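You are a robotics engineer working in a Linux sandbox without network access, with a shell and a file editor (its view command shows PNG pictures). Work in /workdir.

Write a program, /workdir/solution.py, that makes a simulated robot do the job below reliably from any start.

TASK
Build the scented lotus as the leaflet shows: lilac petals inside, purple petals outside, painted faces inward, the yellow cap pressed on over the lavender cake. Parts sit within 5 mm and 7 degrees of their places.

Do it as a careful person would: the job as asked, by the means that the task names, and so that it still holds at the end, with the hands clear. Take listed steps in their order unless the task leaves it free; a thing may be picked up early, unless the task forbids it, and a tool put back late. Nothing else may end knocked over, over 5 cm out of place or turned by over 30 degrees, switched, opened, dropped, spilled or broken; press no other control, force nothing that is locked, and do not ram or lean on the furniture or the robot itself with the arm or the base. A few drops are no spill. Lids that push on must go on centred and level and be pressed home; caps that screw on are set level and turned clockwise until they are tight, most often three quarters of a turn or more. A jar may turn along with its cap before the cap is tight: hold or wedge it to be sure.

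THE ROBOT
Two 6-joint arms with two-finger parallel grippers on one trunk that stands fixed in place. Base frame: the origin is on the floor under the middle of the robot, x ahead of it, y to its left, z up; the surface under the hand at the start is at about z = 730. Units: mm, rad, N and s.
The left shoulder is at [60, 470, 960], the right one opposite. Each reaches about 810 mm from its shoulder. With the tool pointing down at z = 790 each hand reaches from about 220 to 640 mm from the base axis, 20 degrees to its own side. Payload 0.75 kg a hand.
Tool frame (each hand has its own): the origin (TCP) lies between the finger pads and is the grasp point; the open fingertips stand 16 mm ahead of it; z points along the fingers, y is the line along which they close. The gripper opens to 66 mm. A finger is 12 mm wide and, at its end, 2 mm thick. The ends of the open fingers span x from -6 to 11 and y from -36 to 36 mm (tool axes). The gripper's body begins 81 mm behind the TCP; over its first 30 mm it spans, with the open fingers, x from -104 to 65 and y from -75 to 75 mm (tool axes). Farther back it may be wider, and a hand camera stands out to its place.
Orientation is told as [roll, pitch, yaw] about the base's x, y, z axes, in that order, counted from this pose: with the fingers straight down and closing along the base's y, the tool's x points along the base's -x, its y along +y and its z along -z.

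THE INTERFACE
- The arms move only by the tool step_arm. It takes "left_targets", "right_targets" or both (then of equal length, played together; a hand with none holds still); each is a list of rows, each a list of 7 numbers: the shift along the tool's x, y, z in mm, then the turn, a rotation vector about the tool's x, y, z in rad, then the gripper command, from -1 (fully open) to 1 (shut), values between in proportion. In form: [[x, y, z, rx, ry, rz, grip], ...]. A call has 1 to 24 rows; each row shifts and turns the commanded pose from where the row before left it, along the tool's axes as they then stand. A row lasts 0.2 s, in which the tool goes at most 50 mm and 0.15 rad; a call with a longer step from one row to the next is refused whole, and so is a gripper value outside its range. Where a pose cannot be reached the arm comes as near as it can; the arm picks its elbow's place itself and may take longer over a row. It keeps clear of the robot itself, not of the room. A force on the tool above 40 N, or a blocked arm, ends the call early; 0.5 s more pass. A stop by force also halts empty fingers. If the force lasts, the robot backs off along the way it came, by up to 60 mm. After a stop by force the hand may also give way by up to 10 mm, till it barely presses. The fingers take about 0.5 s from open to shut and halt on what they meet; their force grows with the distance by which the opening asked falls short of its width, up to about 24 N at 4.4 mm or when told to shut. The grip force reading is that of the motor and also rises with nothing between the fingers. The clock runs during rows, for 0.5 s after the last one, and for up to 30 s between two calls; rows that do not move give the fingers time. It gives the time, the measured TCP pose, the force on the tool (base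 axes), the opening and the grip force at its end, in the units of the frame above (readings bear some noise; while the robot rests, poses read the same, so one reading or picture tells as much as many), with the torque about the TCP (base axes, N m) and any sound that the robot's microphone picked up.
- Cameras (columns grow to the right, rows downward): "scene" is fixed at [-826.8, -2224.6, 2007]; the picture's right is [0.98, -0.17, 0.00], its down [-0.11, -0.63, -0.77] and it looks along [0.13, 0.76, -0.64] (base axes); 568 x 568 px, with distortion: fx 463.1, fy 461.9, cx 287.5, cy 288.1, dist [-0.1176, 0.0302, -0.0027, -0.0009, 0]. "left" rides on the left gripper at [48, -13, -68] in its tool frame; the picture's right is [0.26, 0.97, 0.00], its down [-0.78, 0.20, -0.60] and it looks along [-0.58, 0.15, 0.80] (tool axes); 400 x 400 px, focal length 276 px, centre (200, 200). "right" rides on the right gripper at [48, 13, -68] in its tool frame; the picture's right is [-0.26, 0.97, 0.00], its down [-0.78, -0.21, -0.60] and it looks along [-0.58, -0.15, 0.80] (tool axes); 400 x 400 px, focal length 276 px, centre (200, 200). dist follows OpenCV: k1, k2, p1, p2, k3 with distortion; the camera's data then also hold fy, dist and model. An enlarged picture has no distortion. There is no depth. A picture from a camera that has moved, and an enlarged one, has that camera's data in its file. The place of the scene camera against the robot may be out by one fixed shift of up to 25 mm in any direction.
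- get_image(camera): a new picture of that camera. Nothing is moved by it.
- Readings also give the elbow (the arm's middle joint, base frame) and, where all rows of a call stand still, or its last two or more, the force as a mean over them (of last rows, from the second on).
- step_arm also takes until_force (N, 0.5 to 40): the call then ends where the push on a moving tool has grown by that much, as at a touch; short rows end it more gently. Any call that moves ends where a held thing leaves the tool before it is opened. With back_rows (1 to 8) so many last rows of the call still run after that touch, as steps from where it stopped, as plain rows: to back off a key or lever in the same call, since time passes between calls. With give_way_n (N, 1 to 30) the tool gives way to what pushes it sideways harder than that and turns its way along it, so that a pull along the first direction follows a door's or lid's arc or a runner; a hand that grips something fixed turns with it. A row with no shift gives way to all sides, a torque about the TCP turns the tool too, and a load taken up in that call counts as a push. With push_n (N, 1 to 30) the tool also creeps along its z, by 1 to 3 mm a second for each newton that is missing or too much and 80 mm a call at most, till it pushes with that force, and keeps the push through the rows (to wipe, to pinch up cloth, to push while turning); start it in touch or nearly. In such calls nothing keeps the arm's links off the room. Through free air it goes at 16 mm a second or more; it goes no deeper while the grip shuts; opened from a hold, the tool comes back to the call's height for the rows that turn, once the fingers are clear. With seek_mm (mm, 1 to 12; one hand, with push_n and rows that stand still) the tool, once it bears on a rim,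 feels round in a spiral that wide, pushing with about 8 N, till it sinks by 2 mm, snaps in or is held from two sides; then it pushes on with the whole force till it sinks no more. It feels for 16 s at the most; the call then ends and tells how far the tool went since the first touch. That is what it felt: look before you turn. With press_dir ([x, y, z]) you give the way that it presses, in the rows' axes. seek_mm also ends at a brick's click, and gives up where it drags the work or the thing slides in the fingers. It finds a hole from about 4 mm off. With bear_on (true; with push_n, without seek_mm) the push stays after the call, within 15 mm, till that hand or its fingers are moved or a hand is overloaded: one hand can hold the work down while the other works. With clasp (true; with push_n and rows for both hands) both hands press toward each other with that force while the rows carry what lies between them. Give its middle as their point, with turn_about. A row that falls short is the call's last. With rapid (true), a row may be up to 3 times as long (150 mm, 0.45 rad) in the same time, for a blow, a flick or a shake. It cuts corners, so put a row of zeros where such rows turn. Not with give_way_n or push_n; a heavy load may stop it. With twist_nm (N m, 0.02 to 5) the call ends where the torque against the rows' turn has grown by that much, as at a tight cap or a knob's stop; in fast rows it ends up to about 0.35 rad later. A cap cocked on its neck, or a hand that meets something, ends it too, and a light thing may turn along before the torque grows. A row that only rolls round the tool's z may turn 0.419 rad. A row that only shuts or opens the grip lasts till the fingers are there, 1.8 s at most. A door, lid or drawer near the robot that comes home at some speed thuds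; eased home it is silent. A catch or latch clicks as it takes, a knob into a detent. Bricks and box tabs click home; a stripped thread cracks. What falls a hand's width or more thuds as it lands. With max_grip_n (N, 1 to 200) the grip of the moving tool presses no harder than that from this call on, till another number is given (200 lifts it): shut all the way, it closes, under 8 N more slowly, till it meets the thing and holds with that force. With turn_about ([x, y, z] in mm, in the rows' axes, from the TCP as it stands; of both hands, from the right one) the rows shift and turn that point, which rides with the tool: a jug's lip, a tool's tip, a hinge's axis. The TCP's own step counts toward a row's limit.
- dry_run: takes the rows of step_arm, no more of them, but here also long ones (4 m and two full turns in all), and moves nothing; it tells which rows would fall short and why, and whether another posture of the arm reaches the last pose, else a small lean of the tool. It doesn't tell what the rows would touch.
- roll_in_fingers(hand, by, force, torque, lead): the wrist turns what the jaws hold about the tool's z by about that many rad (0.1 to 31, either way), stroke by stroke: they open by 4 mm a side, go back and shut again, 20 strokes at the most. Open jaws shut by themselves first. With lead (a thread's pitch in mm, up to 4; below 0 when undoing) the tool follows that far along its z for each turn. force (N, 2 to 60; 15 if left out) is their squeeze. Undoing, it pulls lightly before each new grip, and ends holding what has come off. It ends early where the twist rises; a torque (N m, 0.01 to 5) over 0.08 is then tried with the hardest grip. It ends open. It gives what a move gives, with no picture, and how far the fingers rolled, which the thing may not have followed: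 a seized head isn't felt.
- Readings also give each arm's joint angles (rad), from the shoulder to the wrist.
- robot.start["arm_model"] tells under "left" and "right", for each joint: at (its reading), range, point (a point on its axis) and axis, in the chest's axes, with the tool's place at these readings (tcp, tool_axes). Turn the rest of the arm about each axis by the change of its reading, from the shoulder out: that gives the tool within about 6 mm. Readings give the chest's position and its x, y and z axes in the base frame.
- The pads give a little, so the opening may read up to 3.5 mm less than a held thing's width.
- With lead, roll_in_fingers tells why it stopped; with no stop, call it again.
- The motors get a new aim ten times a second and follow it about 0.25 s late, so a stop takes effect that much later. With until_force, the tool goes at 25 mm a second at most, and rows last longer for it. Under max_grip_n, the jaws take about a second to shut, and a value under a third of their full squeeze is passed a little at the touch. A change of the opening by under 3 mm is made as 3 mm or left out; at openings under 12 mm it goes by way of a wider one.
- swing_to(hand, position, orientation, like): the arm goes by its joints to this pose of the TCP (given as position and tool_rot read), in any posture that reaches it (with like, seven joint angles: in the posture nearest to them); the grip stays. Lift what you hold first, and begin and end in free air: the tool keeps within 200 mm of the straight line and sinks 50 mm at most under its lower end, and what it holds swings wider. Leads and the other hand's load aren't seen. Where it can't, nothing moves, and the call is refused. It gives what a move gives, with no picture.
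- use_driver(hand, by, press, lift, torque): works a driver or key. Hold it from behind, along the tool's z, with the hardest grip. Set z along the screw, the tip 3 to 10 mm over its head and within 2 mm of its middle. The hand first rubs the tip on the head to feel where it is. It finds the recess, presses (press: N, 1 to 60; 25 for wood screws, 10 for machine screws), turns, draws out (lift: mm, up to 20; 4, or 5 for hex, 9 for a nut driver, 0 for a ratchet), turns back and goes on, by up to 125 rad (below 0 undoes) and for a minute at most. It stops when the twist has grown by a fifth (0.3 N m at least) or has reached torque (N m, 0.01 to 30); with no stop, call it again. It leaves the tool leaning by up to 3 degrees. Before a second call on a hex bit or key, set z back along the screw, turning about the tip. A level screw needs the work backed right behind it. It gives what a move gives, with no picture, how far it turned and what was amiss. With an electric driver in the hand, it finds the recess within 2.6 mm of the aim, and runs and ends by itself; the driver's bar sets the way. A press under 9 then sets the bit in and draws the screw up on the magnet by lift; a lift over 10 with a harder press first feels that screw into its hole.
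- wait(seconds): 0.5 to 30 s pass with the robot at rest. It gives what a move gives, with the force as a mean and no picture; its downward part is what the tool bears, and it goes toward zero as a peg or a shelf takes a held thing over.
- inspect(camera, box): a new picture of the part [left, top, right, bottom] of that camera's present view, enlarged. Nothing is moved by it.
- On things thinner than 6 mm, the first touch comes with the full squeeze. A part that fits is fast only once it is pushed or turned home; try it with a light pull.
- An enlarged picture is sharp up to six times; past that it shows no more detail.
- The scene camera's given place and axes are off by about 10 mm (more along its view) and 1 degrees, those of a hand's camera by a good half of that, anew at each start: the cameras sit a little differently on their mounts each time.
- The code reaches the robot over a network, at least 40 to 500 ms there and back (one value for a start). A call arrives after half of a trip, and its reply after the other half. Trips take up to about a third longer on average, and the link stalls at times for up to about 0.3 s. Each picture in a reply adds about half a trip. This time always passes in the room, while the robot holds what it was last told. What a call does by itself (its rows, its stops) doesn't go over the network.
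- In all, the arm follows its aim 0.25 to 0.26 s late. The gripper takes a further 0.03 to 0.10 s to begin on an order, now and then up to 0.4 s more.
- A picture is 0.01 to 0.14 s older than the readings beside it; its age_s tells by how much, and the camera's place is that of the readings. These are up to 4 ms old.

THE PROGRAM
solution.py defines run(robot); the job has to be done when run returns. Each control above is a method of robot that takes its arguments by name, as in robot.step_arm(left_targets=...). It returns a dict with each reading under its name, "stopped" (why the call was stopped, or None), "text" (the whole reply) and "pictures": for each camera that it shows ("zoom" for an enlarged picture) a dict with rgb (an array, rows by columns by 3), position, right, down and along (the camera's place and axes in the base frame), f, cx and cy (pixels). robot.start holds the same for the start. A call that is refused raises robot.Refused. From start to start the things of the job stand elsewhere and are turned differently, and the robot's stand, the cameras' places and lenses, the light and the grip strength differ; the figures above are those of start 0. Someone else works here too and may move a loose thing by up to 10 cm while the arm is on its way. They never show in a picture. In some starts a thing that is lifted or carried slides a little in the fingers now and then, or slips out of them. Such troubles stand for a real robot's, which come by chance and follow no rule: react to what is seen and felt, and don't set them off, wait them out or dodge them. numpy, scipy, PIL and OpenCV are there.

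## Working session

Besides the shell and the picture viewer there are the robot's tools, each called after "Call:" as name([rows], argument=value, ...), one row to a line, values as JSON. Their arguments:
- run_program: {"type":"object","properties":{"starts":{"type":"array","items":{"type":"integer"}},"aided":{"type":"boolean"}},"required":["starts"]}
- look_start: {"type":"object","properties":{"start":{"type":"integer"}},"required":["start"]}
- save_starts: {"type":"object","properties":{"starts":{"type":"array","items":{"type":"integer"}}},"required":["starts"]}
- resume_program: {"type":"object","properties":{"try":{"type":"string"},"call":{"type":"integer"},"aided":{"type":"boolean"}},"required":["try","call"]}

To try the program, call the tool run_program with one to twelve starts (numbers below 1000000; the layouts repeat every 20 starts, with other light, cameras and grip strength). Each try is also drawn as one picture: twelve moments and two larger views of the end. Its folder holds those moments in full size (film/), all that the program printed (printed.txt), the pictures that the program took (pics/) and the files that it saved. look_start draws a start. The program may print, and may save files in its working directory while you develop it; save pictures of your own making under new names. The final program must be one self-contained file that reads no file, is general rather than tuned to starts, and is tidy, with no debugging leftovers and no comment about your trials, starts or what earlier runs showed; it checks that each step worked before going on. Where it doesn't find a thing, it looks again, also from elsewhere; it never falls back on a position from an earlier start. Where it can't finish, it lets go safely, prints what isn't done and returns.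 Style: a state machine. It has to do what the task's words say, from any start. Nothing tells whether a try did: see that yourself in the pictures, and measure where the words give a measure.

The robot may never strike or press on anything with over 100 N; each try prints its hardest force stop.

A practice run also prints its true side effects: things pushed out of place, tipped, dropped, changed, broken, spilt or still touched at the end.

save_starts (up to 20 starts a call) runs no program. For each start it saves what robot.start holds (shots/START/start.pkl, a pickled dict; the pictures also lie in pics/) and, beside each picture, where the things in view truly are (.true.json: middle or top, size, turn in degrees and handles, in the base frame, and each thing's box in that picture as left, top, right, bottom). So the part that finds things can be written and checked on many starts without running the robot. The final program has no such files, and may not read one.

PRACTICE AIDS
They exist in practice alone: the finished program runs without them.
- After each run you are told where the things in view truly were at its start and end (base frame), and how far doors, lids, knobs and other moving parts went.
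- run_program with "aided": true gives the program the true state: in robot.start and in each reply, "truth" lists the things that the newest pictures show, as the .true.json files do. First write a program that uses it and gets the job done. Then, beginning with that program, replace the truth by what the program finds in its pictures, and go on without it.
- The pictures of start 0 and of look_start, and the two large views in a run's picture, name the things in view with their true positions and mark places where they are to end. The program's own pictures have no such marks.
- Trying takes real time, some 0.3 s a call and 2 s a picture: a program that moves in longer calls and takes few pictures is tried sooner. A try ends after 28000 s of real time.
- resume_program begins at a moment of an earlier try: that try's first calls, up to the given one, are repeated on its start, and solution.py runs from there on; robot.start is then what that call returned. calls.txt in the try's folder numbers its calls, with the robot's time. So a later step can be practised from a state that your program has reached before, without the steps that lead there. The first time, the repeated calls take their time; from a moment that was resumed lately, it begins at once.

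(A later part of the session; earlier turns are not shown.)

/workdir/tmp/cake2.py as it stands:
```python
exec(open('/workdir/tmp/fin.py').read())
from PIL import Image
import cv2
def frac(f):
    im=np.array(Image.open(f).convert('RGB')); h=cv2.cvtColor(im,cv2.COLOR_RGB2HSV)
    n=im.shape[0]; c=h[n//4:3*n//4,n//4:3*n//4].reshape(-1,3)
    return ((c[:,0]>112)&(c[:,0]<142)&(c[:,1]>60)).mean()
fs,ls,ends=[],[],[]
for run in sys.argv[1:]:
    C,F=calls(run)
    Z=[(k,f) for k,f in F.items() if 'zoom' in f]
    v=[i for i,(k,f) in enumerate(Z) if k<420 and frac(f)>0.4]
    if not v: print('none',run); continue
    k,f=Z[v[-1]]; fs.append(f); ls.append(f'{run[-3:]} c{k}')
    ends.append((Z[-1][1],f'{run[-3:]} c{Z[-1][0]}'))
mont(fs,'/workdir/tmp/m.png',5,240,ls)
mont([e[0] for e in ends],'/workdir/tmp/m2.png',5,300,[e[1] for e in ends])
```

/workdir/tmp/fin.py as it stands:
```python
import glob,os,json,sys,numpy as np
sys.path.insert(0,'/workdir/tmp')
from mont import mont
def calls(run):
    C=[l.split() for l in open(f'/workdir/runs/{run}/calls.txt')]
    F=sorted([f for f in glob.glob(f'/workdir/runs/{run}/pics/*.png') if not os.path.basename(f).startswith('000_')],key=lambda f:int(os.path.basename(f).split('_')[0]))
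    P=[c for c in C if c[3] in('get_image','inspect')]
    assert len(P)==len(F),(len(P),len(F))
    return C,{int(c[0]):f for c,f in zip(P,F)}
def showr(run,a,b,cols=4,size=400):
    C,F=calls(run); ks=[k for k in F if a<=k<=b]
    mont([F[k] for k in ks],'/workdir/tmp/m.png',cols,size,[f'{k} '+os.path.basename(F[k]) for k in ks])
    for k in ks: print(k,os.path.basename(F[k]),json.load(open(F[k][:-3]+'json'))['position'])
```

Call:
run_program(starts=[360,361,362,363,364,365,366,367,368,369])

```text
start 360: the program ran to its end; ended at 1305 s after 651 calls; force stops 0; side effects: none; picture: runs/072_start360/film.png
truly, at the start (base frame, mm): scent cup middle [455.0, 189.0, 752.0], turned 164.0 degrees; lavender cake middle [514.0, 219.0, 754.0], turned 73.0 degrees; lilac petal middle [308.0, 255.0, 810.0], turned -90.0 degrees; lilac petal middle [368.0, 292.0, 810.0], turned -90.0 degrees; lilac petal middle [428.0, 329.0, 810.0], turned -90.0 degrees; lilac petal middle [488.0, 366.0, 810.0], turned -90.0 degrees; lilac petal middle [548.0, 403.0, 810.0], turned -90.0 degrees; purple petal middle [301.0, -195.0, 825.0], turned -90.0 degrees; purple petal middle [361.0, -232.0, 825.0], turned -90.0 degrees; purple petal middle [421.0, -269.0, 825.0], turned -90.0 degrees; purple petal middle [481.0, -306.0, 825.0], turned -90.0 degrees; purple petal middle [541.0, -343.0, 825.0], turned -90.0 degrees; flower heart cap middle [329.0, -321.0, 754.0], turned -47.0 degrees; lotus base middle [465.0, 30.0, 764.0], turned -90.0 degrees; grey craft board middle [430.0, 30.0, 744.0], turned -90.0 degrees
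truly, at the end (base frame, mm): scent cup middle [468.0, 31.0, 776.0], turned -9.0 degrees; lilac petal middle [422.0, 63.0, 833.0], turned 54.0 degrees; lilac petal middle [423.0, -1.0, 833.0], turned 126.0 degrees; lilac petal middle [484.0, -21.0, 833.0], turned -162.0 degrees; lilac petal middle [522.0, 31.0, 833.0], turned -90.0 degrees; lilac petal middle [484.0, 83.0, 833.0], turned -18.0 degrees; purple petal middle [353.0, 31.0, 835.0], turned 90.0 degrees; purple petal middle [431.0, 139.0, 835.0], turned 18.0 degrees; purple petal middle [559.0, 99.0, 835.0], turned -54.0 degrees; purple petal middle [559.0, -35.0, 835.0], turned -126.0 degrees; purple petal middle [433.0, -77.0, 835.0], turned 162.0 degrees; flower heart cap middle [468.0, 31.0, 798.0], turned -108.0 degrees
The lotus is built.

start 361: the program ran to its end; ended at 1373 s after 683 calls; force stops 0; side effects: none; picture: runs/072_start361/film.png
truly, at the start (base frame, mm): scent cup middle [314.0, 340.0, 752.0], turned -128.0 degrees; lavender cake middle [349.0, 220.0, 754.0], turned -21.0 degrees; lilac petal middle [308.0, 255.0, 810.0], turned -90.0 degrees; lilac petal middle [368.0, 292.0, 810.0], turned -90.0 degrees; lilac petal middle [428.0, 329.0, 810.0], turned -90.0 degrees; lilac petal middle [488.0, 366.0, 810.0], turned -90.0 degrees; lilac petal middle [548.0, 403.0, 810.0], turned -90.0 degrees; purple petal middle [301.0, -195.0, 825.0], turned -90.0 degrees; purple petal middle [361.0, -232.0, 825.0], turned -90.0 degrees; purple petal middle [421.0, -269.0, 825.0], turned -90.0 degrees; purple petal middle [481.0, -306.0, 825.0], turned -90.0 degrees; purple petal middle [541.0, -343.0, 825.0], turned -90.0 degrees; flower heart cap middle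 [465.0, -132.0, 754.0], turned -61.0 degrees; lotus base middle [465.0, 30.0, 764.0], turned -90.0 degrees; grey craft board middle [430.0, 30.0, 744.0], turned -90.0 degrees; scented lotus leaflet middle [742.0, 123.0, 863.0], turned -89.0 degrees
truly, at the end (base frame, mm): scent cup middle [462.0, 31.0, 776.0], turned -44.0 degrees; lilac petal middle [417.0, 64.0, 833.0], turned 54.0 degrees; lilac petal middle [417.0, -1.0, 833.0], turned 126.0 degrees; lilac petal middle [479.0, -20.0, 833.0], turned -162.0 degrees; lilac petal middle [516.0, 32.0, 833.0], turned -90.0 degrees; lilac petal middle [478.0, 84.0, 833.0], turned -18.0 degrees; purple petal middle [348.0, 31.0, 835.0], turned 90.0 degrees; purple petal middle [426.0, 140.0, 835.0], turned 18.0 degrees; purple petal middle [553.0, 99.0, 835.0], turned -54.0 degrees; purple petal middle [554.0, -34.0, 835.0], turned -126.0 degrees; purple petal middle [427.0, -77.0, 835.0], turned 162.0 degrees; flower heart cap middle [462.0, 31.0, 798.0], turned -86.0 degrees
The lotus is built.

start 362: the program ran to its end; ended at 1398 s after 705 calls; force stops 0; side effects: none; picture: runs/072_start362/film.png
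truly, at the start (base frame, mm): scent cup middle [506.0, 282.0, 752.0], turned 91.0 degrees; lavender cake middle [584.0, 333.0, 754.0], turned -136.0 degrees; lilac petal middle [358.0, 305.0, 810.0], turned -90.0 degrees; lilac petal middle [418.0, 342.0, 810.0], turned -90.0 degrees; lilac petal middle [478.0, 379.0, 810.0], turned -90.0 degrees; lilac petal middle [538.0, 416.0, 810.0], turned -90.0 degrees; lilac petal middle [598.0, 453.0, 810.0], turned -90.0 degrees; purple petal middle [351.0, -145.0, 825.0], turned -90.0 degrees; purple petal middle [411.0, -182.0, 825.0], turned -90.0 degrees; purple petal middle [471.0, -219.0, 825.0], turned -90.0 degrees; purple petal middle [531.0, -256.0, 825.0], turned -90.0 degrees; purple petal middle [591.0, -293.0, 825.0], turned -90.0 degrees; flower heart cap middle [472.0, -75.0, 754.0], turned 153.0 degrees; lotus base middle [515.0, 80.0, 764.0], turned -90.0 degrees; grey craft board middle [480.0, 80.0, 744.0], turned -90.0 degrees
truly, at the end (base frame, mm): scent cup middle [519.0, 79.0, 776.0], turned -70.0 degrees; lilac petal middle [474.0, 111.0, 833.0], turned 54.0 degrees; lilac petal middle [474.0, 47.0, 833.0], turned 126.0 degrees; lilac petal middle [535.0, 27.0, 833.0], turned -162.0 degrees; lilac petal middle [574.0, 79.0, 833.0], turned -90.0 degrees; lilac petal middle [536.0, 131.0, 833.0], turned -18.0 degrees; purple petal middle [405.0, 79.0, 835.0], turned 90.0 degrees; purple petal middle [485.0, 187.0, 835.0], turned 18.0 degrees; purple petal middle [611.0, 145.0, 835.0], turned -54.0 degrees; purple petal middle [610.0, 12.0, 835.0], turned -126.0 degrees; purple petal middle [483.0, -29.0, 835.0], turned 162.0 degrees; flower heart cap middle [519.0, 79.0, 798.0], turned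 104.0 degrees
The lotus is built.

start 363: the program ran to its end; ended at 1278 s after 650 calls; force stops 0; side effects: none; picture: runs/072_start363/film.png
truly, at the start (base frame, mm): scent cup middle [288.0, 85.0, 752.0], turned 139.0 degrees; lavender cake middle [363.0, 182.0, 754.0], turned 166.0 degrees; lilac petal middle [308.0, 255.0, 810.0], turned -90.0 degrees; lilac petal middle [368.0, 292.0, 810.0], turned -90.0 degrees; lilac petal middle [428.0, 329.0, 810.0], turned -90.0 degrees; lilac petal middle [488.0, 366.0, 810.0], turned -90.0 degrees; lilac petal middle [548.0, 403.0, 810.0], turned -90.0 degrees; purple petal middle [301.0, -195.0, 825.0], turned -90.0 degrees; purple petal middle [361.0, -232.0, 825.0], turned -90.0 degrees; purple petal middle [421.0, -269.0, 825.0], turned -90.0 degrees; purple petal middle [481.0, -306.0, 825.0], turned -90.0 degrees; purple petal middle [541.0, -343.0, 825.0], turned -90.0 degrees; flower heart cap middle [575.0, -206.0, 754.0], turned -27.0 degrees; lotus base middle [465.0, 30.0, 764.0], turned -90.0 degrees; grey craft board middle [430.0, 30.0, 744.0], turned -90.0 degrees
truly, at the end (base frame, mm): scent cup middle [466.0, 28.0, 776.0], turned 19.0 degrees; lilac petal middle [421.0, 60.0, 833.0], turned 54.0 degrees; lilac petal middle [421.0, -3.0, 833.0], turned 126.0 degrees; lilac petal middle [482.0, -24.0, 833.0], turned -162.0 degrees; lilac petal middle [520.0, 29.0, 833.0], turned -90.0 degrees; lilac petal middle [482.0, 81.0, 833.0], turned -18.0 degrees; purple petal middle [352.0, 28.0, 835.0], turned 90.0 degrees; purple petal middle [430.0, 136.0, 835.0], turned 18.0 degrees; purple petal middle [557.0, 96.0, 835.0], turned -54.0 degrees; purple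 petal middle [557.0, -38.0, 835.0], turned -126.0 degrees; purple petal middle [431.0, -80.0, 835.0], turned 162.0 degrees; flower heart cap middle [466.0, 28.0, 798.0], turned 13.0 degrees
The lotus is built.

start 364: the program ran to its end; ended at 1512 s after 656 calls; force stops 0; side effects: none; picture: runs/072_start364/film.png
truly, at the start (base frame, mm): scent cup middle [394.0, 392.0, 752.0], turned -175.0 degrees; lavender cake middle [509.0, 197.0, 754.0], turned 170.0 degrees; lilac petal middle [368.0, 292.0, 810.0], turned -90.0 degrees; lilac petal middle [428.0, 329.0, 810.0], turned -90.0 degrees; lilac petal middle [488.0, 366.0, 810.0], turned -90.0 degrees; lilac petal middle [548.0, 403.0, 810.0], turned -90.0 degrees; purple petal middle [301.0, -195.0, 825.0], turned -90.0 degrees; purple petal middle [361.0, -232.0, 825.0], turned -90.0 degrees; purple petal middle [421.0, -269.0, 825.0], turned -90.0 degrees; purple petal middle [481.0, -306.0, 825.0], turned -90.0 degrees; purple petal middle [541.0, -343.0, 825.0], turned -90.0 degrees; flower heart cap middle [460.0, -181.0, 754.0], turned -175.0 degrees; lotus base middle [465.0, 30.0, 764.0], turned -90.0 degrees; grey craft board middle [430.0, 30.0, 744.0], turned -90.0 degrees
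truly, at the end (base frame, mm): scent cup middle [463.0, 29.0, 776.0], turned -75.0 degrees; lilac petal middle [418.0, 61.0, 833.0], turned 54.0 degrees; lilac petal middle [419.0, -3.0, 833.0], turned 126.0 degrees; lilac petal middle [480.0, -23.0, 833.0], turned -162.0 degrees; lilac petal middle [517.0, 30.0, 833.0], turned -90.0 degrees; lilac petal middle [479.0, 81.0, 833.0], turned -18.0 degrees; purple petal middle [349.0, 28.0, 835.0], turned 90.0 degrees; purple petal middle [426.0, 137.0, 835.0], turned 18.0 degrees; purple petal middle [554.0, 97.0, 835.0], turned -54.0 degrees; purple petal middle [555.0, -37.0, 835.0], turned -126.0 degrees; purple petal middle [429.0, -79.0, 835.0], turned 162.0 degrees; flower heart cap middle [463.0, 29.0, 798.0], turned 5.0 degrees
The lotus is built.

start 365: the program ran to its end; ended at 1341 s after 690 calls; force stops 0; side effects: none; picture: runs/072_start365/film.png
truly, at the start (base frame, mm): scent cup middle [596.0, 365.0, 752.0], turned 36.0 degrees; lavender cake middle [446.0, 266.0, 754.0], turned 36.0 degrees; lilac petal middle [308.0, 305.0, 810.0], turned -90.0 degrees; lilac petal middle [368.0, 342.0, 810.0], turned -90.0 degrees; lilac petal middle [428.0, 379.0, 810.0], turned -90.0 degrees; lilac petal middle [488.0, 416.0, 810.0], turned -90.0 degrees; lilac petal middle [548.0, 453.0, 810.0], turned -90.0 degrees; purple petal middle [301.0, -145.0, 825.0], turned -90.0 degrees; purple petal middle [361.0, -182.0, 825.0], turned -90.0 degrees; purple petal middle [421.0, -219.0, 825.0], turned -90.0 degrees; purple petal middle [481.0, -256.0, 825.0], turned -90.0 degrees; purple petal middle [541.0, -293.0, 825.0], turned -90.0 degrees; flower heart cap middle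 [382.0, -109.0, 754.0], turned 110.0 degrees; lotus base middle [465.0, 80.0, 764.0], turned -90.0 degrees; grey craft board middle [430.0, 80.0, 744.0], turned -90.0 degrees; scented lotus leaflet middle [756.0, 14.0, 863.0], turned -88.0 degrees
truly, at the end (base frame, mm): scent cup middle [465.0, 81.0, 776.0], turned 15.0 degrees; lilac petal middle [420.0, 113.0, 833.0], turned 54.0 degrees; lilac petal middle [421.0, 49.0, 833.0], turned 126.0 degrees; lilac petal middle [482.0, 29.0, 833.0], turned -162.0 degrees; lilac petal middle [520.0, 81.0, 833.0], turned -90.0 degrees; lilac petal middle [482.0, 133.0, 833.0], turned -18.0 degrees; purple petal middle [351.0, 80.0, 835.0], turned 90.0 degrees; purple petal middle [429.0, 189.0, 835.0], turned 18.0 degrees; purple petal middle [556.0, 149.0, 835.0], turned -54.0 degrees; purple petal middle [557.0, 15.0, 836.0], turned -126.0 degrees; purple petal middle [431.0, -27.0, 835.0], turned 162.0 degrees; flower heart cap middle [465.0, 81.0, 798.0], turned -99.0 degrees
The lotus is built.

start 366: the program ran to its end; ended at 1375 s after 720 calls; force stops 0; side effects: none; picture: runs/072_start366/film.png
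truly, at the start (base frame, mm): scent cup middle [518.0, 260.0, 752.0], turned -35.0 degrees; lavender cake middle [654.0, 215.0, 754.0], turned -48.0 degrees; lilac petal middle [408.0, 255.0, 810.0], turned -90.0 degrees; lilac petal middle [468.0, 292.0, 810.0], turned -90.0 degrees; lilac petal middle [528.0, 329.0, 810.0], turned -90.0 degrees; lilac petal middle [588.0, 366.0, 810.0], turned -90.0 degrees; lilac petal middle [648.0, 403.0, 810.0], turned -90.0 degrees; purple petal middle [401.0, -195.0, 825.0], turned -90.0 degrees; purple petal middle [461.0, -232.0, 825.0], turned -90.0 degrees; purple petal middle [521.0, -269.0, 825.0], turned -90.0 degrees; purple petal middle [581.0, -306.0, 825.0], turned -90.0 degrees; purple petal middle [641.0, -343.0, 825.0], turned -90.0 degrees; flower heart cap middle [562.0, 186.0, 754.0], turned -30.0 degrees; grey craft board middle [530.0, 30.0, 744.0], turned -90.0 degrees; lotus base middle [565.0, 30.0, 764.0], turned -90.0 degrees
truly, at the end (base frame, mm): scent cup middle [567.0, 27.0, 776.0], turned 145.0 degrees; lilac petal middle [523.0, 59.0, 833.0], turned 54.0 degrees; lilac petal middle [523.0, -5.0, 833.0], turned 126.0 degrees; lilac petal middle [584.0, -25.0, 833.0], turned -162.0 degrees; lilac petal middle [622.0, 26.0, 833.0], turned -90.0 degrees; lilac petal middle [584.0, 79.0, 833.0], turned -18.0 degrees; purple petal middle [453.0, 27.0, 835.0], turned 90.0 degrees; purple petal middle [532.0, 135.0, 835.0], turned 18.0 degrees; purple petal middle [659.0, 94.0, 835.0], turned -54.0 degrees; purple petal middle [659.0, -40.0, 835.0], turned -126.0 degrees; purple petal middle [532.0, -81.0, 835.0], turned 162.0 degrees; flower heart cap middle [567.0, 27.0, 798.0], turned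 -52.0 degrees
Setback: the yellow cap is not where it was
The lotus is built.

start 367: the program ran to its end; ended at 1505 s after 684 calls; force stops 0; side effects: none; picture: runs/072_start367/film.png
truly, at the start (base frame, mm): scent cup middle [329.0, 434.0, 752.0], turned 54.0 degrees; lavender cake middle [593.0, 223.0, 754.0], turned 37.0 degrees; lilac petal middle [308.0, 305.0, 810.0], turned -90.0 degrees; lilac petal middle [368.0, 342.0, 810.0], turned -90.0 degrees; lilac petal middle [428.0, 379.0, 810.0], turned -90.0 degrees; lilac petal middle [488.0, 416.0, 810.0], turned -90.0 degrees; lilac petal middle [548.0, 453.0, 810.0], turned -90.0 degrees; purple petal middle [301.0, -145.0, 825.0], turned -90.0 degrees; purple petal middle [361.0, -182.0, 825.0], turned -90.0 degrees; purple petal middle [421.0, -219.0, 825.0], turned -90.0 degrees; purple petal middle [481.0, -256.0, 825.0], turned -90.0 degrees; purple petal middle [541.0, -293.0, 825.0], turned -90.0 degrees; flower heart cap middle [550.0, -208.0, 754.0], turned -3.0 degrees; lotus base middle [465.0, 80.0, 764.0], turned -90.0 degrees; grey craft board middle [430.0, 80.0, 744.0], turned -90.0 degrees; scented lotus leaflet middle [745.0, 56.0, 863.0], turned -89.0 degrees
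truly, at the end (base frame, mm): scent cup middle [466.0, 76.0, 776.0], turned -48.0 degrees; lilac petal middle [422.0, 109.0, 833.0], turned 53.0 degrees; lilac petal middle [422.0, 44.0, 833.0], turned 125.0 degrees; lilac petal middle [483.0, 24.0, 833.0], turned -163.0 degrees; lilac petal middle [521.0, 75.0, 833.0], turned -91.0 degrees; lilac petal middle [484.0, 128.0, 833.0], turned -19.0 degrees; purple petal middle [353.0, 77.0, 835.0], turned 89.0 degrees; purple petal middle [432.0, 184.0, 835.0], turned 17.0 degrees; purple petal middle [559.0, 142.0, 835.0], turned -55.0 degrees; purple petal middle [557.0, 8.0, 835.0], turned -127.0 degrees; purple petal middle [430.0, -32.0, 835.0], turned 161.0 degrees; flower heart cap middle [466.0, 76.0, 798.0], turned 129.0 degrees
The lotus is built.

start 368: the program ran to its end; ended at 1342 s after 670 calls; force stops 0; side effects: none; picture: runs/072_start368/film.png
truly, at the start (base frame, mm): scent cup middle [361.0, 367.0, 752.0], turned -36.0 degrees; lavender cake middle [593.0, 341.0, 754.0], turned -20.0 degrees; lilac petal middle [308.0, 255.0, 810.0], turned -90.0 degrees; lilac petal middle [368.0, 292.0, 810.0], turned -90.0 degrees; lilac petal middle [428.0, 329.0, 810.0], turned -90.0 degrees; lilac petal middle [488.0, 366.0, 810.0], turned -90.0 degrees; lilac petal middle [548.0, 403.0, 810.0], turned -90.0 degrees; purple petal middle [301.0, -195.0, 825.0], turned -90.0 degrees; purple petal middle [361.0, -232.0, 825.0], turned -90.0 degrees; purple petal middle [421.0, -269.0, 825.0], turned -90.0 degrees; purple petal middle [481.0, -306.0, 825.0], turned -90.0 degrees; purple petal middle [541.0, -343.0, 825.0], turned -90.0 degrees; flower heart cap middle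 [295.0, 4.0, 754.0], turned -91.0 degrees; lotus base middle [465.0, 30.0, 764.0], turned -90.0 degrees; grey craft board middle [430.0, 30.0, 744.0], turned -90.0 degrees; scented lotus leaflet middle [758.0, 83.0, 863.0], turned -88.0 degrees
truly, at the end (base frame, mm): scent cup middle [463.0, 28.0, 776.0], turned 25.0 degrees; lilac petal middle [419.0, 61.0, 833.0], turned 54.0 degrees; lilac petal middle [419.0, -4.0, 833.0], turned 126.0 degrees; lilac petal middle [481.0, -24.0, 833.0], turned -162.0 degrees; lilac petal middle [518.0, 28.0, 833.0], turned -90.0 degrees; lilac petal middle [480.0, 80.0, 833.0], turned -18.0 degrees; purple petal middle [350.0, 28.0, 835.0], turned 90.0 degrees; purple petal middle [428.0, 136.0, 835.0], turned 18.0 degrees; purple petal middle [555.0, 95.0, 835.0], turned -54.0 degrees; purple petal middle [556.0, -39.0, 835.0], turned -126.0 degrees; purple petal middle [429.0, -80.0, 835.0], turned 162.0 degrees; flower heart cap middle [463.0, 28.0, 798.0], turned -71.0 degrees
The lotus is built.

start 369: the program ran to its end; ended at 1433 s after 701 calls; force stops 0; side effects: none; picture: runs/072_start369/film.png
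truly, at the start (base frame, mm): scent cup middle [399.0, 386.0, 752.0], turned 84.0 degrees; lavender cake middle [495.0, 474.0, 745.0], turned -6.0 degrees; lilac petal middle [358.0, 255.0, 810.0], turned -90.0 degrees; lilac petal middle [418.0, 292.0, 810.0], turned -90.0 degrees; lilac petal middle [478.0, 329.0, 810.0], turned -90.0 degrees; lilac petal middle [538.0, 366.0, 810.0], turned -90.0 degrees; lilac petal middle [598.0, 403.0, 810.0], turned -90.0 degrees; purple petal middle [351.0, -195.0, 825.0], turned -90.0 degrees; purple petal middle [411.0, -232.0, 825.0], turned -90.0 degrees; purple petal middle [471.0, -269.0, 825.0], turned -90.0 degrees; purple petal middle [531.0, -306.0, 825.0], turned -90.0 degrees; purple petal middle [591.0, -343.0, 825.0], turned -90.0 degrees; flower heart cap middle [450.0, -136.0, 754.0], turned 36.0 degrees; grey craft board middle [480.0, 30.0, 744.0], turned -90.0 degrees; lotus base middle [515.0, 30.0, 764.0], turned -90.0 degrees
truly, at the end (base frame, mm): scent cup middle [516.0, 31.0, 776.0], turned 115.0 degrees; lilac petal middle [472.0, 62.0, 833.0], turned 54.0 degrees; lilac petal middle [473.0, -2.0, 833.0], turned 126.0 degrees; lilac petal middle [534.0, -22.0, 833.0], turned -162.0 degrees; lilac petal middle [572.0, 31.0, 833.0], turned -90.0 degrees; lilac petal middle [534.0, 82.0, 833.0], turned -18.0 degrees; purple petal middle [403.0, 29.0, 835.0], turned 90.0 degrees; purple petal middle [481.0, 138.0, 835.0], turned 18.0 degrees; purple petal middle [609.0, 97.0, 835.0], turned -54.0 degrees; purple petal middle [609.0, -37.0, 835.0], turned -126.0 degrees; purple petal middle [482.0, -78.0, 835.0], turned 162.0 degrees; flower heart cap middle [516.0, 31.0, 798.0], turned 148.0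 degrees
Setback: the yellow cap is not where it was
The lotus is built.
```

Call:
run_program(starts=[370,371,372,373,374,375,376,377,378,379])

```text
start 370: the program ran to its end; ended at 1596 s after 663 calls; force stops 0; side effects: none; picture: runs/073_start370/film.png
truly, at the start (base frame, mm): scent cup middle [351.0, 226.0, 752.0], turned -20.0 degrees; lavender cake middle [317.0, 29.0, 754.0], turned -36.0 degrees; lilac petal middle [308.0, 255.0, 810.0], turned -90.0 degrees; lilac petal middle [368.0, 292.0, 810.0], turned -90.0 degrees; lilac petal middle [428.0, 329.0, 810.0], turned -90.0 degrees; lilac petal middle [488.0, 366.0, 810.0], turned -90.0 degrees; lilac petal middle [548.0, 403.0, 810.0], turned -90.0 degrees; purple petal middle [301.0, -195.0, 825.0], turned -90.0 degrees; purple petal middle [361.0, -232.0, 825.0], turned -90.0 degrees; purple petal middle [421.0, -269.0, 825.0], turned -90.0 degrees; purple petal middle [481.0, -306.0, 825.0], turned -90.0 degrees; purple petal middle [541.0, -343.0, 825.0], turned -90.0 degrees; flower heart cap middle [563.0, -154.0, 754.0], turned -44.0 degrees; lotus base middle [465.0, 30.0, 764.0], turned -90.0 degrees; grey craft board middle [430.0, 30.0, 744.0], turned -90.0 degrees; scented lotus leaflet middle [763.0, 53.0, 863.0], turned -80.0 degrees
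truly, at the end (base frame, mm): scent cup middle [464.0, 26.0, 776.0], turned -138.0 degrees; lilac petal middle [420.0, 58.0, 833.0], turned 54.0 degrees; lilac petal middle [420.0, -7.0, 833.0], turned 126.0 degrees; lilac petal middle [481.0, -27.0, 833.0], turned -162.0 degrees; lilac petal middle [519.0, 25.0, 833.0], turned -90.0 degrees; lilac petal middle [481.0, 78.0, 833.0], turned -18.0 degrees; purple petal middle [351.0, 26.0, 835.0], turned 90.0 degrees; purple petal middle [429.0, 134.0, 835.0], turned 18.0 degrees; purple petal middle [556.0, 92.0, 835.0], turned -54.0 degrees; purple petal middle [556.0, -41.0, 835.0], turned -126.0 degrees; purple petal middle [429.0, -83.0, 835.0], turned 162.0 degrees; flower heart cap middle [464.0, 26.0, 798.0], turned -14.0 degrees
The lotus is built.

start 371: the program ran to its end; ended at 1480 s after 729 calls; force stops 0; side effects: none; picture: runs/073_start371/film.png
truly, at the start (base frame, mm): scent cup middle [347.0, 142.0, 752.0], turned -92.0 degrees; lavender cake middle [419.0, 289.0, 754.0], turned -6.0 degrees; lilac petal middle [358.0, 305.0, 810.0], turned -90.0 degrees; lilac petal middle [418.0, 342.0, 810.0], turned -90.0 degrees; lilac petal middle [478.0, 379.0, 810.0], turned -90.0 degrees; lilac petal middle [538.0, 416.0, 810.0], turned -90.0 degrees; lilac petal middle [598.0, 453.0, 810.0], turned -90.0 degrees; purple petal middle [351.0, -145.0, 825.0], turned -90.0 degrees; purple petal middle [411.0, -182.0, 825.0], turned -90.0 degrees; purple petal middle [471.0, -219.0, 825.0], turned -90.0 degrees; purple petal middle [531.0, -256.0, 825.0], turned -90.0 degrees; purple petal middle [591.0, -293.0, 825.0], turned -90.0 degrees; flower heart cap middle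 [582.0, -189.0, 754.0], turned 171.0 degrees; lotus base middle [515.0, 80.0, 764.0], turned -90.0 degrees; grey craft board middle [480.0, 80.0, 744.0], turned -90.0 degrees
truly, at the end (base frame, mm): scent cup middle [518.0, 79.0, 776.0], turned 130.0 degrees; lilac petal middle [473.0, 111.0, 833.0], turned 54.0 degrees; lilac petal middle [474.0, 47.0, 833.0], turned 126.0 degrees; lilac petal middle [535.0, 27.0, 833.0], turned -162.0 degrees; lilac petal middle [572.0, 80.0, 833.0], turned -90.0 degrees; lilac petal middle [534.0, 131.0, 833.0], turned -18.0 degrees; purple petal middle [404.0, 78.0, 835.0], turned 90.0 degrees; purple petal middle [481.0, 187.0, 835.0], turned 18.0 degrees; purple petal middle [609.0, 147.0, 835.0], turned -54.0 degrees; purple petal middle [610.0, 13.0, 835.0], turned -126.0 degrees; purple petal middle [484.0, -29.0, 835.0], turned 162.0 degrees; flower heart cap middle [518.0, 79.0, 798.0], turned -56.0 degrees
The lotus is built.

start 372: the program ran to its end; ended at 1625 s after 708 calls; force stops 0; side effects: none; picture: runs/073_start372/film.png
truly, at the start (base frame, mm): scent cup middle [485.0, 452.0, 749.0], turned 17.0 degrees; lavender cake middle [498.0, 228.0, 754.0], turned -152.0 degrees; lilac petal middle [308.0, 255.0, 810.0], turned -90.0 degrees; lilac petal middle [368.0, 292.0, 810.0], turned -90.0 degrees; lilac petal middle [428.0, 329.0, 810.0], turned -90.0 degrees; lilac petal middle [488.0, 366.0, 810.0], turned -90.0 degrees; lilac petal middle [548.0, 403.0, 810.0], turned -90.0 degrees; purple petal middle [301.0, -195.0, 825.0], turned -90.0 degrees; purple petal middle [361.0, -232.0, 825.0], turned -90.0 degrees; purple petal middle [421.0, -269.0, 825.0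], turned -90.0 degrees; purple petal middle [481.0, -306.0, 825.0], turned -90.0 degrees; purple petal middle [541.0, -343.0, 825.0], turned -90.0 degrees; flower heart cap middle [449.0, -197.0, 754.0], turned 68.0 degrees; lotus base middle [465.0, 30.0, 764.0], turned -90.0 degrees; grey craft board middle [430.0, 30.0, 744.0], turned -90.0 degrees
truly, at the end (base frame, mm): scent cup middle [466.0, 31.0, 776.0], turned -88.0 degrees; lilac petal middle [421.0, 62.0, 833.0], turned 54.0 degrees; lilac petal middle [421.0, -2.0, 833.0], turned 126.0 degrees; lilac petal middle [483.0, -22.0, 833.0], turned -162.0 degrees; lilac petal middle [520.0, 31.0, 833.0], turned -90.0 degrees; lilac petal middle [482.0, 83.0, 833.0], turned -18.0 degrees; purple petal middle [352.0, 29.0, 835.0], turned 90.0 degrees; purple petal middle [429.0, 138.0, 835.0], turned 18.0 degrees; purple petal middle [556.0, 98.0, 835.0], turned -54.0 degrees; purple petal middle [558.0, -36.0, 835.0], turned -126.0 degrees; purple petal middle [431.0, -78.0, 835.0], turned 162.0 degrees; flower heart cap middle [466.0, 31.0, 798.0], turned -95.0 degrees
Setback: the yellow cap is not where it was
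The lotus is built.

start 373: the program ran to its end; ended at 1283 s after 647 calls; force stops 0; side effects: none; picture: runs/073_start373/film.png
truly, at the start (base frame, mm): scent cup middle [522.0, 252.0, 752.0], turned 53.0 degrees; lavender cake middle [304.0, -32.0, 754.0], turned -174.0 degrees; lilac petal middle [308.0, 255.0, 810.0], turned -90.0 degrees; lilac petal middle [368.0, 292.0, 810.0], turned -90.0 degrees; lilac petal middle [428.0, 329.0, 810.0], turned -90.0 degrees; lilac petal middle [488.0, 366.0, 810.0], turned -90.0 degrees; lilac petal middle [548.0, 403.0, 810.0], turned -90.0 degrees; purple petal middle [301.0, -195.0, 825.0], turned -90.0 degrees; purple petal middle [361.0, -232.0, 825.0], turned -90.0 degrees; purple petal middle [421.0, -269.0, 825.0], turned -90.0 degrees; purple petal middle [481.0, -306.0, 825.0], turned -90.0 degrees; purple petal middle [541.0, -343.0, 825.0], turned -90.0 degrees; flower heart cap middle [403.0, -139.0, 754.0], turned 105.0 degrees; lotus base middle [465.0, 30.0, 764.0], turned -90.0 degrees; grey craft board middle [430.0, 30.0, 744.0], turned -90.0 degrees
truly, at the end (base frame, mm): scent cup middle [464.0, 29.0, 776.0], turned 75.0 degrees; lilac petal middle [419.0, 61.0, 833.0], turned 54.0 degrees; lilac petal middle [419.0, -3.0, 833.0], turned 126.0 degrees; lilac petal middle [480.0, -23.0, 833.0], turned -162.0 degrees; lilac petal middle [518.0, 28.0, 833.0], turned -90.0 degrees; lilac petal middle [480.0, 81.0, 833.0], turned -18.0 degrees; purple petal middle [349.0, 28.0, 835.0], turned 90.0 degrees; purple petal middle [427.0, 137.0, 835.0], turned 18.0 degrees; purple petal middle [555.0, 96.0, 835.0], turned -54.0 degrees; purple petal middle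 [555.0, -38.0, 835.0], turned -126.0 degrees; purple petal middle [429.0, -80.0, 835.0], turned 162.0 degrees; flower heart cap middle [464.0, 29.0, 798.0], turned -51.0 degrees
The lotus is built.

start 374: the program ran to its end; ended at 1561 s after 713 calls; force stops 0; side effects: none; picture: runs/073_start374/film.png
truly, at the start (base frame, mm): scent cup middle [525.0, 261.0, 752.0], turned 78.0 degrees; lavender cake middle [730.0, 375.0, 745.0], turned 96.0 degrees; lilac petal middle [408.0, 255.0, 810.0], turned -90.0 degrees; lilac petal middle [468.0, 292.0, 810.0], turned -90.0 degrees; lilac petal middle [528.0, 329.0, 810.0], turned -90.0 degrees; lilac petal middle [588.0, 366.0, 810.0], turned -90.0 degrees; lilac petal middle [648.0, 403.0, 810.0], turned -90.0 degrees; purple petal middle [401.0, -195.0, 825.0], turned -90.0 degrees; purple petal middle [461.0, -232.0, 825.0], turned -90.0 degrees; purple petal middle [521.0, -269.0, 825.0], turned -90.0 degrees; purple petal middle [581.0, -306.0, 825.0], turned -90.0 degrees; purple petal middle [641.0, -343.0, 825.0], turned -90.0 degrees; flower heart cap middle [589.0, -140.0, 754.0], turned -51.0 degrees; grey craft board middle [530.0, 30.0, 744.0], turned -90.0 degrees; lotus base middle [565.0, 30.0, 764.0], turned -90.0 degrees
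truly, at the end (base frame, mm): scent cup middle [569.0, 29.0, 776.0], turned -92.0 degrees; lilac petal middle [525.0, -3.0, 833.0], turned 126.0 degrees; lilac petal middle [587.0, -23.0, 833.0], turned -162.0 degrees; lilac petal middle [624.0, 29.0, 833.0], turned -90.0 degrees; lilac petal middle [586.0, 81.0, 833.0], turned -18.0 degrees; lilac petal middle [525.0, 61.0, 833.0], turned 54.0 degrees; purple petal middle [456.0, 28.0, 835.0], turned 90.0 degrees; purple petal middle [534.0, 137.0, 835.0], turned 18.0 degrees; purple petal middle [661.0, 97.0, 835.0], turned -54.0 degrees; purple petal middle [662.0, -37.0, 835.0], turned -126.0 degrees; purple petal middle [535.0, -79.0, 835.0], turned 162.0 degrees; flower heart cap middle [569.0, 29.0, 798.0], turned 29.0 degrees
The lotus is built.

start 375: the program ran to its end; ended at 1385 s after 652 calls; force stops 0; side effects: none; picture: runs/073_start375/film.png
truly, at the start (base frame, mm): scent cup middle [581.0, 316.0, 752.0], turned -86.0 degrees; lilac petal middle [308.0, 255.0, 810.0], turned -90.0 degrees; lilac petal middle [368.0, 292.0, 810.0], turned -90.0 degrees; lilac petal middle [428.0, 329.0, 810.0], turned -90.0 degrees; lilac petal middle [488.0, 366.0, 810.0], turned -90.0 degrees; lilac petal middle [548.0, 403.0, 810.0], turned -90.0 degrees; purple petal middle [301.0, -195.0, 825.0], turned -90.0 degrees; purple petal middle [361.0, -232.0, 825.0], turned -90.0 degrees; purple petal middle [421.0, -269.0, 825.0], turned -90.0 degrees; purple petal middle [481.0, -306.0, 825.0], turned -90.0 degrees; purple petal middle [541.0, -343.0, 825.0], turned -90.0 degrees; flower heart cap middle [477.0, -169.0, 754.0], turned -175.0 degrees; lotus base middle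 [465.0, 30.0, 764.0], turned -90.0 degrees; grey craft board middle [430.0, 30.0, 744.0], turned -90.0 degrees; scented lotus leaflet middle [726.0, 2.0, 863.0], turned -90.0 degrees
truly, at the end (base frame, mm): scent cup middle [466.0, 33.0, 776.0], turned 155.0 degrees; lilac petal middle [421.0, 65.0, 833.0], turned 54.0 degrees; lilac petal middle [421.0, 1.0, 833.0], turned 126.0 degrees; lilac petal middle [482.0, -19.0, 833.0], turned -162.0 degrees; lilac petal middle [520.0, 33.0, 833.0], turned -90.0 degrees; lilac petal middle [483.0, 85.0, 833.0], turned -18.0 degrees; purple petal middle [352.0, 32.0, 835.0], turned 90.0 degrees; purple petal middle [430.0, 141.0, 835.0], turned 18.0 degrees; purple petal middle [557.0, 100.0, 835.0], turned -54.0 degrees; purple petal middle [558.0, -33.0, 835.0], turned -126.0 degrees; purple petal middle [431.0, -75.0, 835.0], turned 162.0 degrees; flower heart cap middle [466.0, 33.0, 798.0], turned 74.0 degrees
The lotus is built.

start 376: the program ran to its end; ended at 1332 s after 661 calls; force stops 0; side effects: none; picture: runs/073_start376/film.png
truly, at the start (base frame, mm): scent cup middle [353.0, -134.0, 752.0], turned 170.0 degrees; lavender cake middle [539.0, 278.0, 754.0], turned -149.0 degrees; lilac petal middle [308.0, 255.0, 810.0], turned -90.0 degrees; lilac petal middle [368.0, 292.0, 810.0], turned -90.0 degrees; lilac petal middle [428.0, 329.0, 810.0], turned -90.0 degrees; lilac petal middle [488.0, 366.0, 810.0], turned -90.0 degrees; lilac petal middle [548.0, 403.0, 810.0], turned -90.0 degrees; purple petal middle [301.0, -195.0, 825.0], turned -90.0 degrees; purple petal middle [361.0, -232.0, 825.0], turned -90.0 degrees; purple petal middle [421.0, -269.0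, 825.0], turned -90.0 degrees; purple petal middle [481.0, -306.0, 825.0], turned -90.0 degrees; purple petal middle [541.0, -343.0, 825.0], turned -90.0 degrees; flower heart cap middle [362.0, -347.0, 754.0], turned 93.0 degrees; lotus base middle [465.0, 30.0, 764.0], turned -90.0 degrees; grey craft board middle [430.0, 30.0, 744.0], turned -90.0 degrees
truly, at the end (base frame, mm): scent cup middle [465.0, 31.0, 776.0], turned -34.0 degrees; lilac petal middle [420.0, 62.0, 833.0], turned 54.0 degrees; lilac petal middle [420.0, -2.0, 833.0], turned 126.0 degrees; lilac petal middle [482.0, -21.0, 833.0], turned -162.0 degrees; lilac petal middle [519.0, 31.0, 833.0], turned -90.0 degrees; lilac petal middle [481.0, 83.0, 833.0], turned -18.0 degrees; purple petal middle [351.0, 30.0, 835.0], turned 90.0 degrees; purple petal middle [429.0, 138.0, 835.0], turned 18.0 degrees; purple petal middle [556.0, 98.0, 835.0], turned -54.0 degrees; purple petal middle [556.0, -36.0, 836.0], turned -126.0 degrees; purple petal middle [430.0, -78.0, 835.0], turned 162.0 degrees; flower heart cap middle [465.0, 31.0, 798.0], turned 32.0 degrees
The lotus is built.

start 377: the program ran to its end; ended at 1757 s after 837 calls; force stops 0; side effects: none; picture: runs/073_start377/film.png
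truly, at the start (base frame, mm): scent cup middle [455.0, 505.0, 752.0], turned 65.0 degrees; lavender cake middle [588.0, 440.0, 754.0], turned -130.0 degrees; lilac petal middle [358.0, 355.0, 810.0], turned -90.0 degrees; lilac petal middle [418.0, 392.0, 810.0], turned -90.0 degrees; lilac petal middle [478.0, 429.0, 810.0], turned -90.0 degrees; lilac petal middle [538.0, 466.0, 810.0], turned -90.0 degrees; lilac petal middle [598.0, 503.0, 810.0], turned -90.0 degrees; purple petal middle [351.0, -95.0, 825.0], turned -90.0 degrees; purple petal middle [411.0, -132.0, 825.0], turned -90.0 degrees; purple petal middle [471.0, -169.0, 825.0], turned -90.0 degrees; purple petal middle [531.0, -206.0, 825.0], turned -90.0 degrees; purple petal middle [591.0, -243.0, 825.0], turned -90.0 degrees; flower heart cap middle [313.0, -8.0, 754.0], turned -107.0 degrees; grey craft board middle [480.0, 130.0, 744.0], turned -90.0 degrees; lotus base middle [515.0, 130.0, 764.0], turned -90.0 degrees
truly, at the end (base frame, mm): scent cup middle [523.0, 120.0, 776.0], turned -167.0 degrees; lilac petal middle [478.0, 152.0, 833.0], turned 54.0 degrees; lilac petal middle [478.0, 88.0, 833.0], turned 126.0 degrees; lilac petal middle [539.0, 68.0, 833.0], turned -162.0 degrees; lilac petal middle [577.0, 120.0, 833.0], turned -90.0 degrees; lilac petal middle [540.0, 172.0, 833.0], turned -18.0 degrees; purple petal middle [409.0, 121.0, 835.0], turned 90.0 degrees; purple petal middle [488.0, 228.0, 835.0], turned 18.0 degrees; purple petal middle [615.0, 187.0, 835.0], turned -54.0 degrees; purple petal middle [614.0, 53.0, 835.0], turned -126.0 degrees; purple petal middle [487.0, 12.0, 835.0], turned 162.0 degrees; flower heart cap middle [523.0, 120.0, 798.0],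 turned -47.0 degrees
The lotus is built.

start 378: the program ran to its end; ended at 1380 s after 669 calls; force stops 0; side effects: none; picture: runs/073_start378/film.png
truly, at the start (base frame, mm): scent cup middle [362.0, 400.0, 752.0], turned 72.0 degrees; lavender cake middle [556.0, 298.0, 754.0], turned -143.0 degrees; lilac petal middle [308.0, 255.0, 810.0], turned -90.0 degrees; lilac petal middle [368.0, 292.0, 810.0], turned -90.0 degrees; lilac petal middle [428.0, 329.0, 810.0], turned -90.0 degrees; lilac petal middle [488.0, 366.0, 810.0], turned -90.0 degrees; lilac petal middle [548.0, 403.0, 810.0], turned -90.0 degrees; purple petal middle [301.0, -195.0, 825.0], turned -90.0 degrees; purple petal middle [361.0, -232.0, 825.0], turned -90.0 degrees; purple petal middle [421.0, -269.0, 825.0], turned -90.0 degrees; purple petal middle [481.0, -306.0, 825.0], turned -90.0 degrees; purple petal middle [541.0, -343.0, 825.0], turned -90.0 degrees; flower heart cap middle [371.0, -134.0, 754.0], turned -21.0 degrees; lotus base middle [465.0, 30.0, 764.0], turned -90.0 degrees; grey craft board middle [430.0, 30.0, 744.0], turned -90.0 degrees; scented lotus leaflet middle [756.0, -53.0, 863.0], turned -91.0 degrees
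truly, at the end (base frame, mm): scent cup middle [462.0, 30.0, 776.0], turned -173.0 degrees; lilac petal middle [418.0, 61.0, 833.0], turned 54.0 degrees; lilac petal middle [418.0, -3.0, 833.0], turned 126.0 degrees; lilac petal middle [479.0, -23.0, 833.0], turned -162.0 degrees; lilac petal middle [517.0, 29.0, 833.0], turned -90.0 degrees; lilac petal middle [479.0, 81.0, 833.0], turned -18.0 degrees; purple petal middle [348.0, 29.0, 835.0], turned 90.0 degrees; purple petal middle [427.0, 137.0, 835.0], turned 18.0 degrees; purple petal middle [554.0, 96.0, 835.0], turned -54.0 degrees; purple petal middle [554.0, -37.0, 835.0], turned -126.0 degrees; purple petal middle [428.0, -79.0, 835.0], turned 162.0 degrees; flower heart cap middle [462.0, 30.0, 798.0], turned 138.0 degrees
The lotus is built.

start 379: the program ran to its end; ended at 1351 s after 669 calls; force stops 0; side effects: none; picture: runs/073_start379/film.png
truly, at the start (base frame, mm): scent cup middle [517.0, 263.0, 752.0], turned -179.0 degrees; lavender cake middle [280.0, 154.0, 754.0], turned 70.0 degrees; lilac petal middle [308.0, 255.0, 810.0], turned -90.0 degrees; lilac petal middle [368.0, 292.0, 810.0], turned -90.0 degrees; lilac petal middle [428.0, 329.0, 810.0], turned -90.0 degrees; lilac petal middle [488.0, 366.0, 810.0], turned -90.0 degrees; lilac petal middle [548.0, 403.0, 810.0], turned -90.0 degrees; purple petal middle [301.0, -195.0, 825.0], turned -90.0 degrees; purple petal middle [361.0, -232.0, 825.0], turned -90.0 degrees; purple petal middle [421.0, -269.0, 825.0], turned -90.0 degrees; purple petal middle [481.0, -306.0, 825.0], turned -90.0 degrees; purple petal middle [541.0, -343.0, 825.0], turned -90.0 degrees; flower heart cap middle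 [563.0, -192.0, 754.0], turned -102.0 degrees; lotus base middle [465.0, 30.0, 764.0], turned -90.0 degrees; grey craft board middle [430.0, 30.0, 744.0], turned -90.0 degrees
truly, at the end (base frame, mm): scent cup middle [467.0, 30.0, 776.0], turned -149.0 degrees; lilac petal middle [424.0, 63.0, 833.0], turned 54.0 degrees; lilac petal middle [423.0, -2.0, 833.0], turned 126.0 degrees; lilac petal middle [485.0, -22.0, 833.0], turned -162.0 degrees; lilac petal middle [523.0, 31.0, 833.0], turned -90.0 degrees; lilac petal middle [485.0, 82.0, 833.0], turned -18.0 degrees; purple petal middle [354.0, 30.0, 835.0], turned 90.0 degrees; purple petal middle [432.0, 138.0, 835.0], turned 18.0 degrees; purple petal middle [560.0, 97.0, 835.0], turned -54.0 degrees; purple petal middle [560.0, -36.0, 835.0], turned -126.0 degrees; purple petal middle [432.0, -78.0, 835.0], turned 162.0 degrees; flower heart cap middle [467.0, 30.0, 798.0], turned -101.0 degrees
The lotus is built.
```

```bash
cd /workdir && sed -i 's/(c\[:,0\]<142)&(c\[:,1\]>60)/(c[:,0]<146)\&(c[:,1]>45)/' tmp/cake2.py && python3 tmp/cake2.py $(ls runs | grep -E '^(072|073)_'); cp solution.py tmp/final_072.py; rm -rf tmp/src_072; cp -r src tmp/src_072; cmp solution.py runs/073_start379/solution.py && echo same-as-run; grep -n -i -E "\bopen\(|pickle|truth|\blog\(|import |debug|trial|start [0-9]|TODO|sleep" solution.py; grep -n "print(" solution.py; head -30 solution.py
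```

```text
same-as-run
8:from collections import Counter
9:from dataclasses import dataclass, replace
10:from itertools import product, takewhile
12:import cv2
13:import numpy as np
14:from scipy.spatial.transform import Rotation
1119:    shade = cv2.GaussianBlur(np.log(view.channels[..., 0] + 15), (0, 0), 1.0)
1205:    return np.minimum(g, b), np.log(r / g), np.log(b / g)
1214:        relief = cv2.morphologyEx(np.log(white), cv2.MORPH_GRADIENT, np.ones((3, 3))) * cv2.erode(neutral, np.ones((5, 5)))
1885:                print("Setback:", str(setback)[:110])
2547:                print(f"The {arm.hand} arm is not clear: {setback}")
2548:        print("Not done: " + "; ".join(undone) if undone else "The lotus is built.")
"""Builds the scented lotus: cup, lavender cake and cap in the middle, then the lilac and the purple petals.

The hand cameras calibrate both arms on the base and find the parts by fitting their outlines. Each part is measured
in the hand, fitted and checked by sight. The base is turned to bring each socket to hand, and ends as it stood.
The state machine is the class Job at the end of the file. Units are mm, rad and N.
"""

from collections import Counter
from dataclasses import dataclass, replace
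from itertools import product, takewhile

import cv2
import numpy as np
from scipy.spatial.transform import Rotation

# ---------------------------------------------------------------- geometry

X, Y, Z = np.eye(3)
rad = np.radians


def unit(v):
    return v / (np.linalg.norm(v, axis=-1, keepdims=True) + 1e-12)


def wrap(angle, period=2 * np.pi):
    return (angle + period / 2) % period - period / 2


def heading(v):
```

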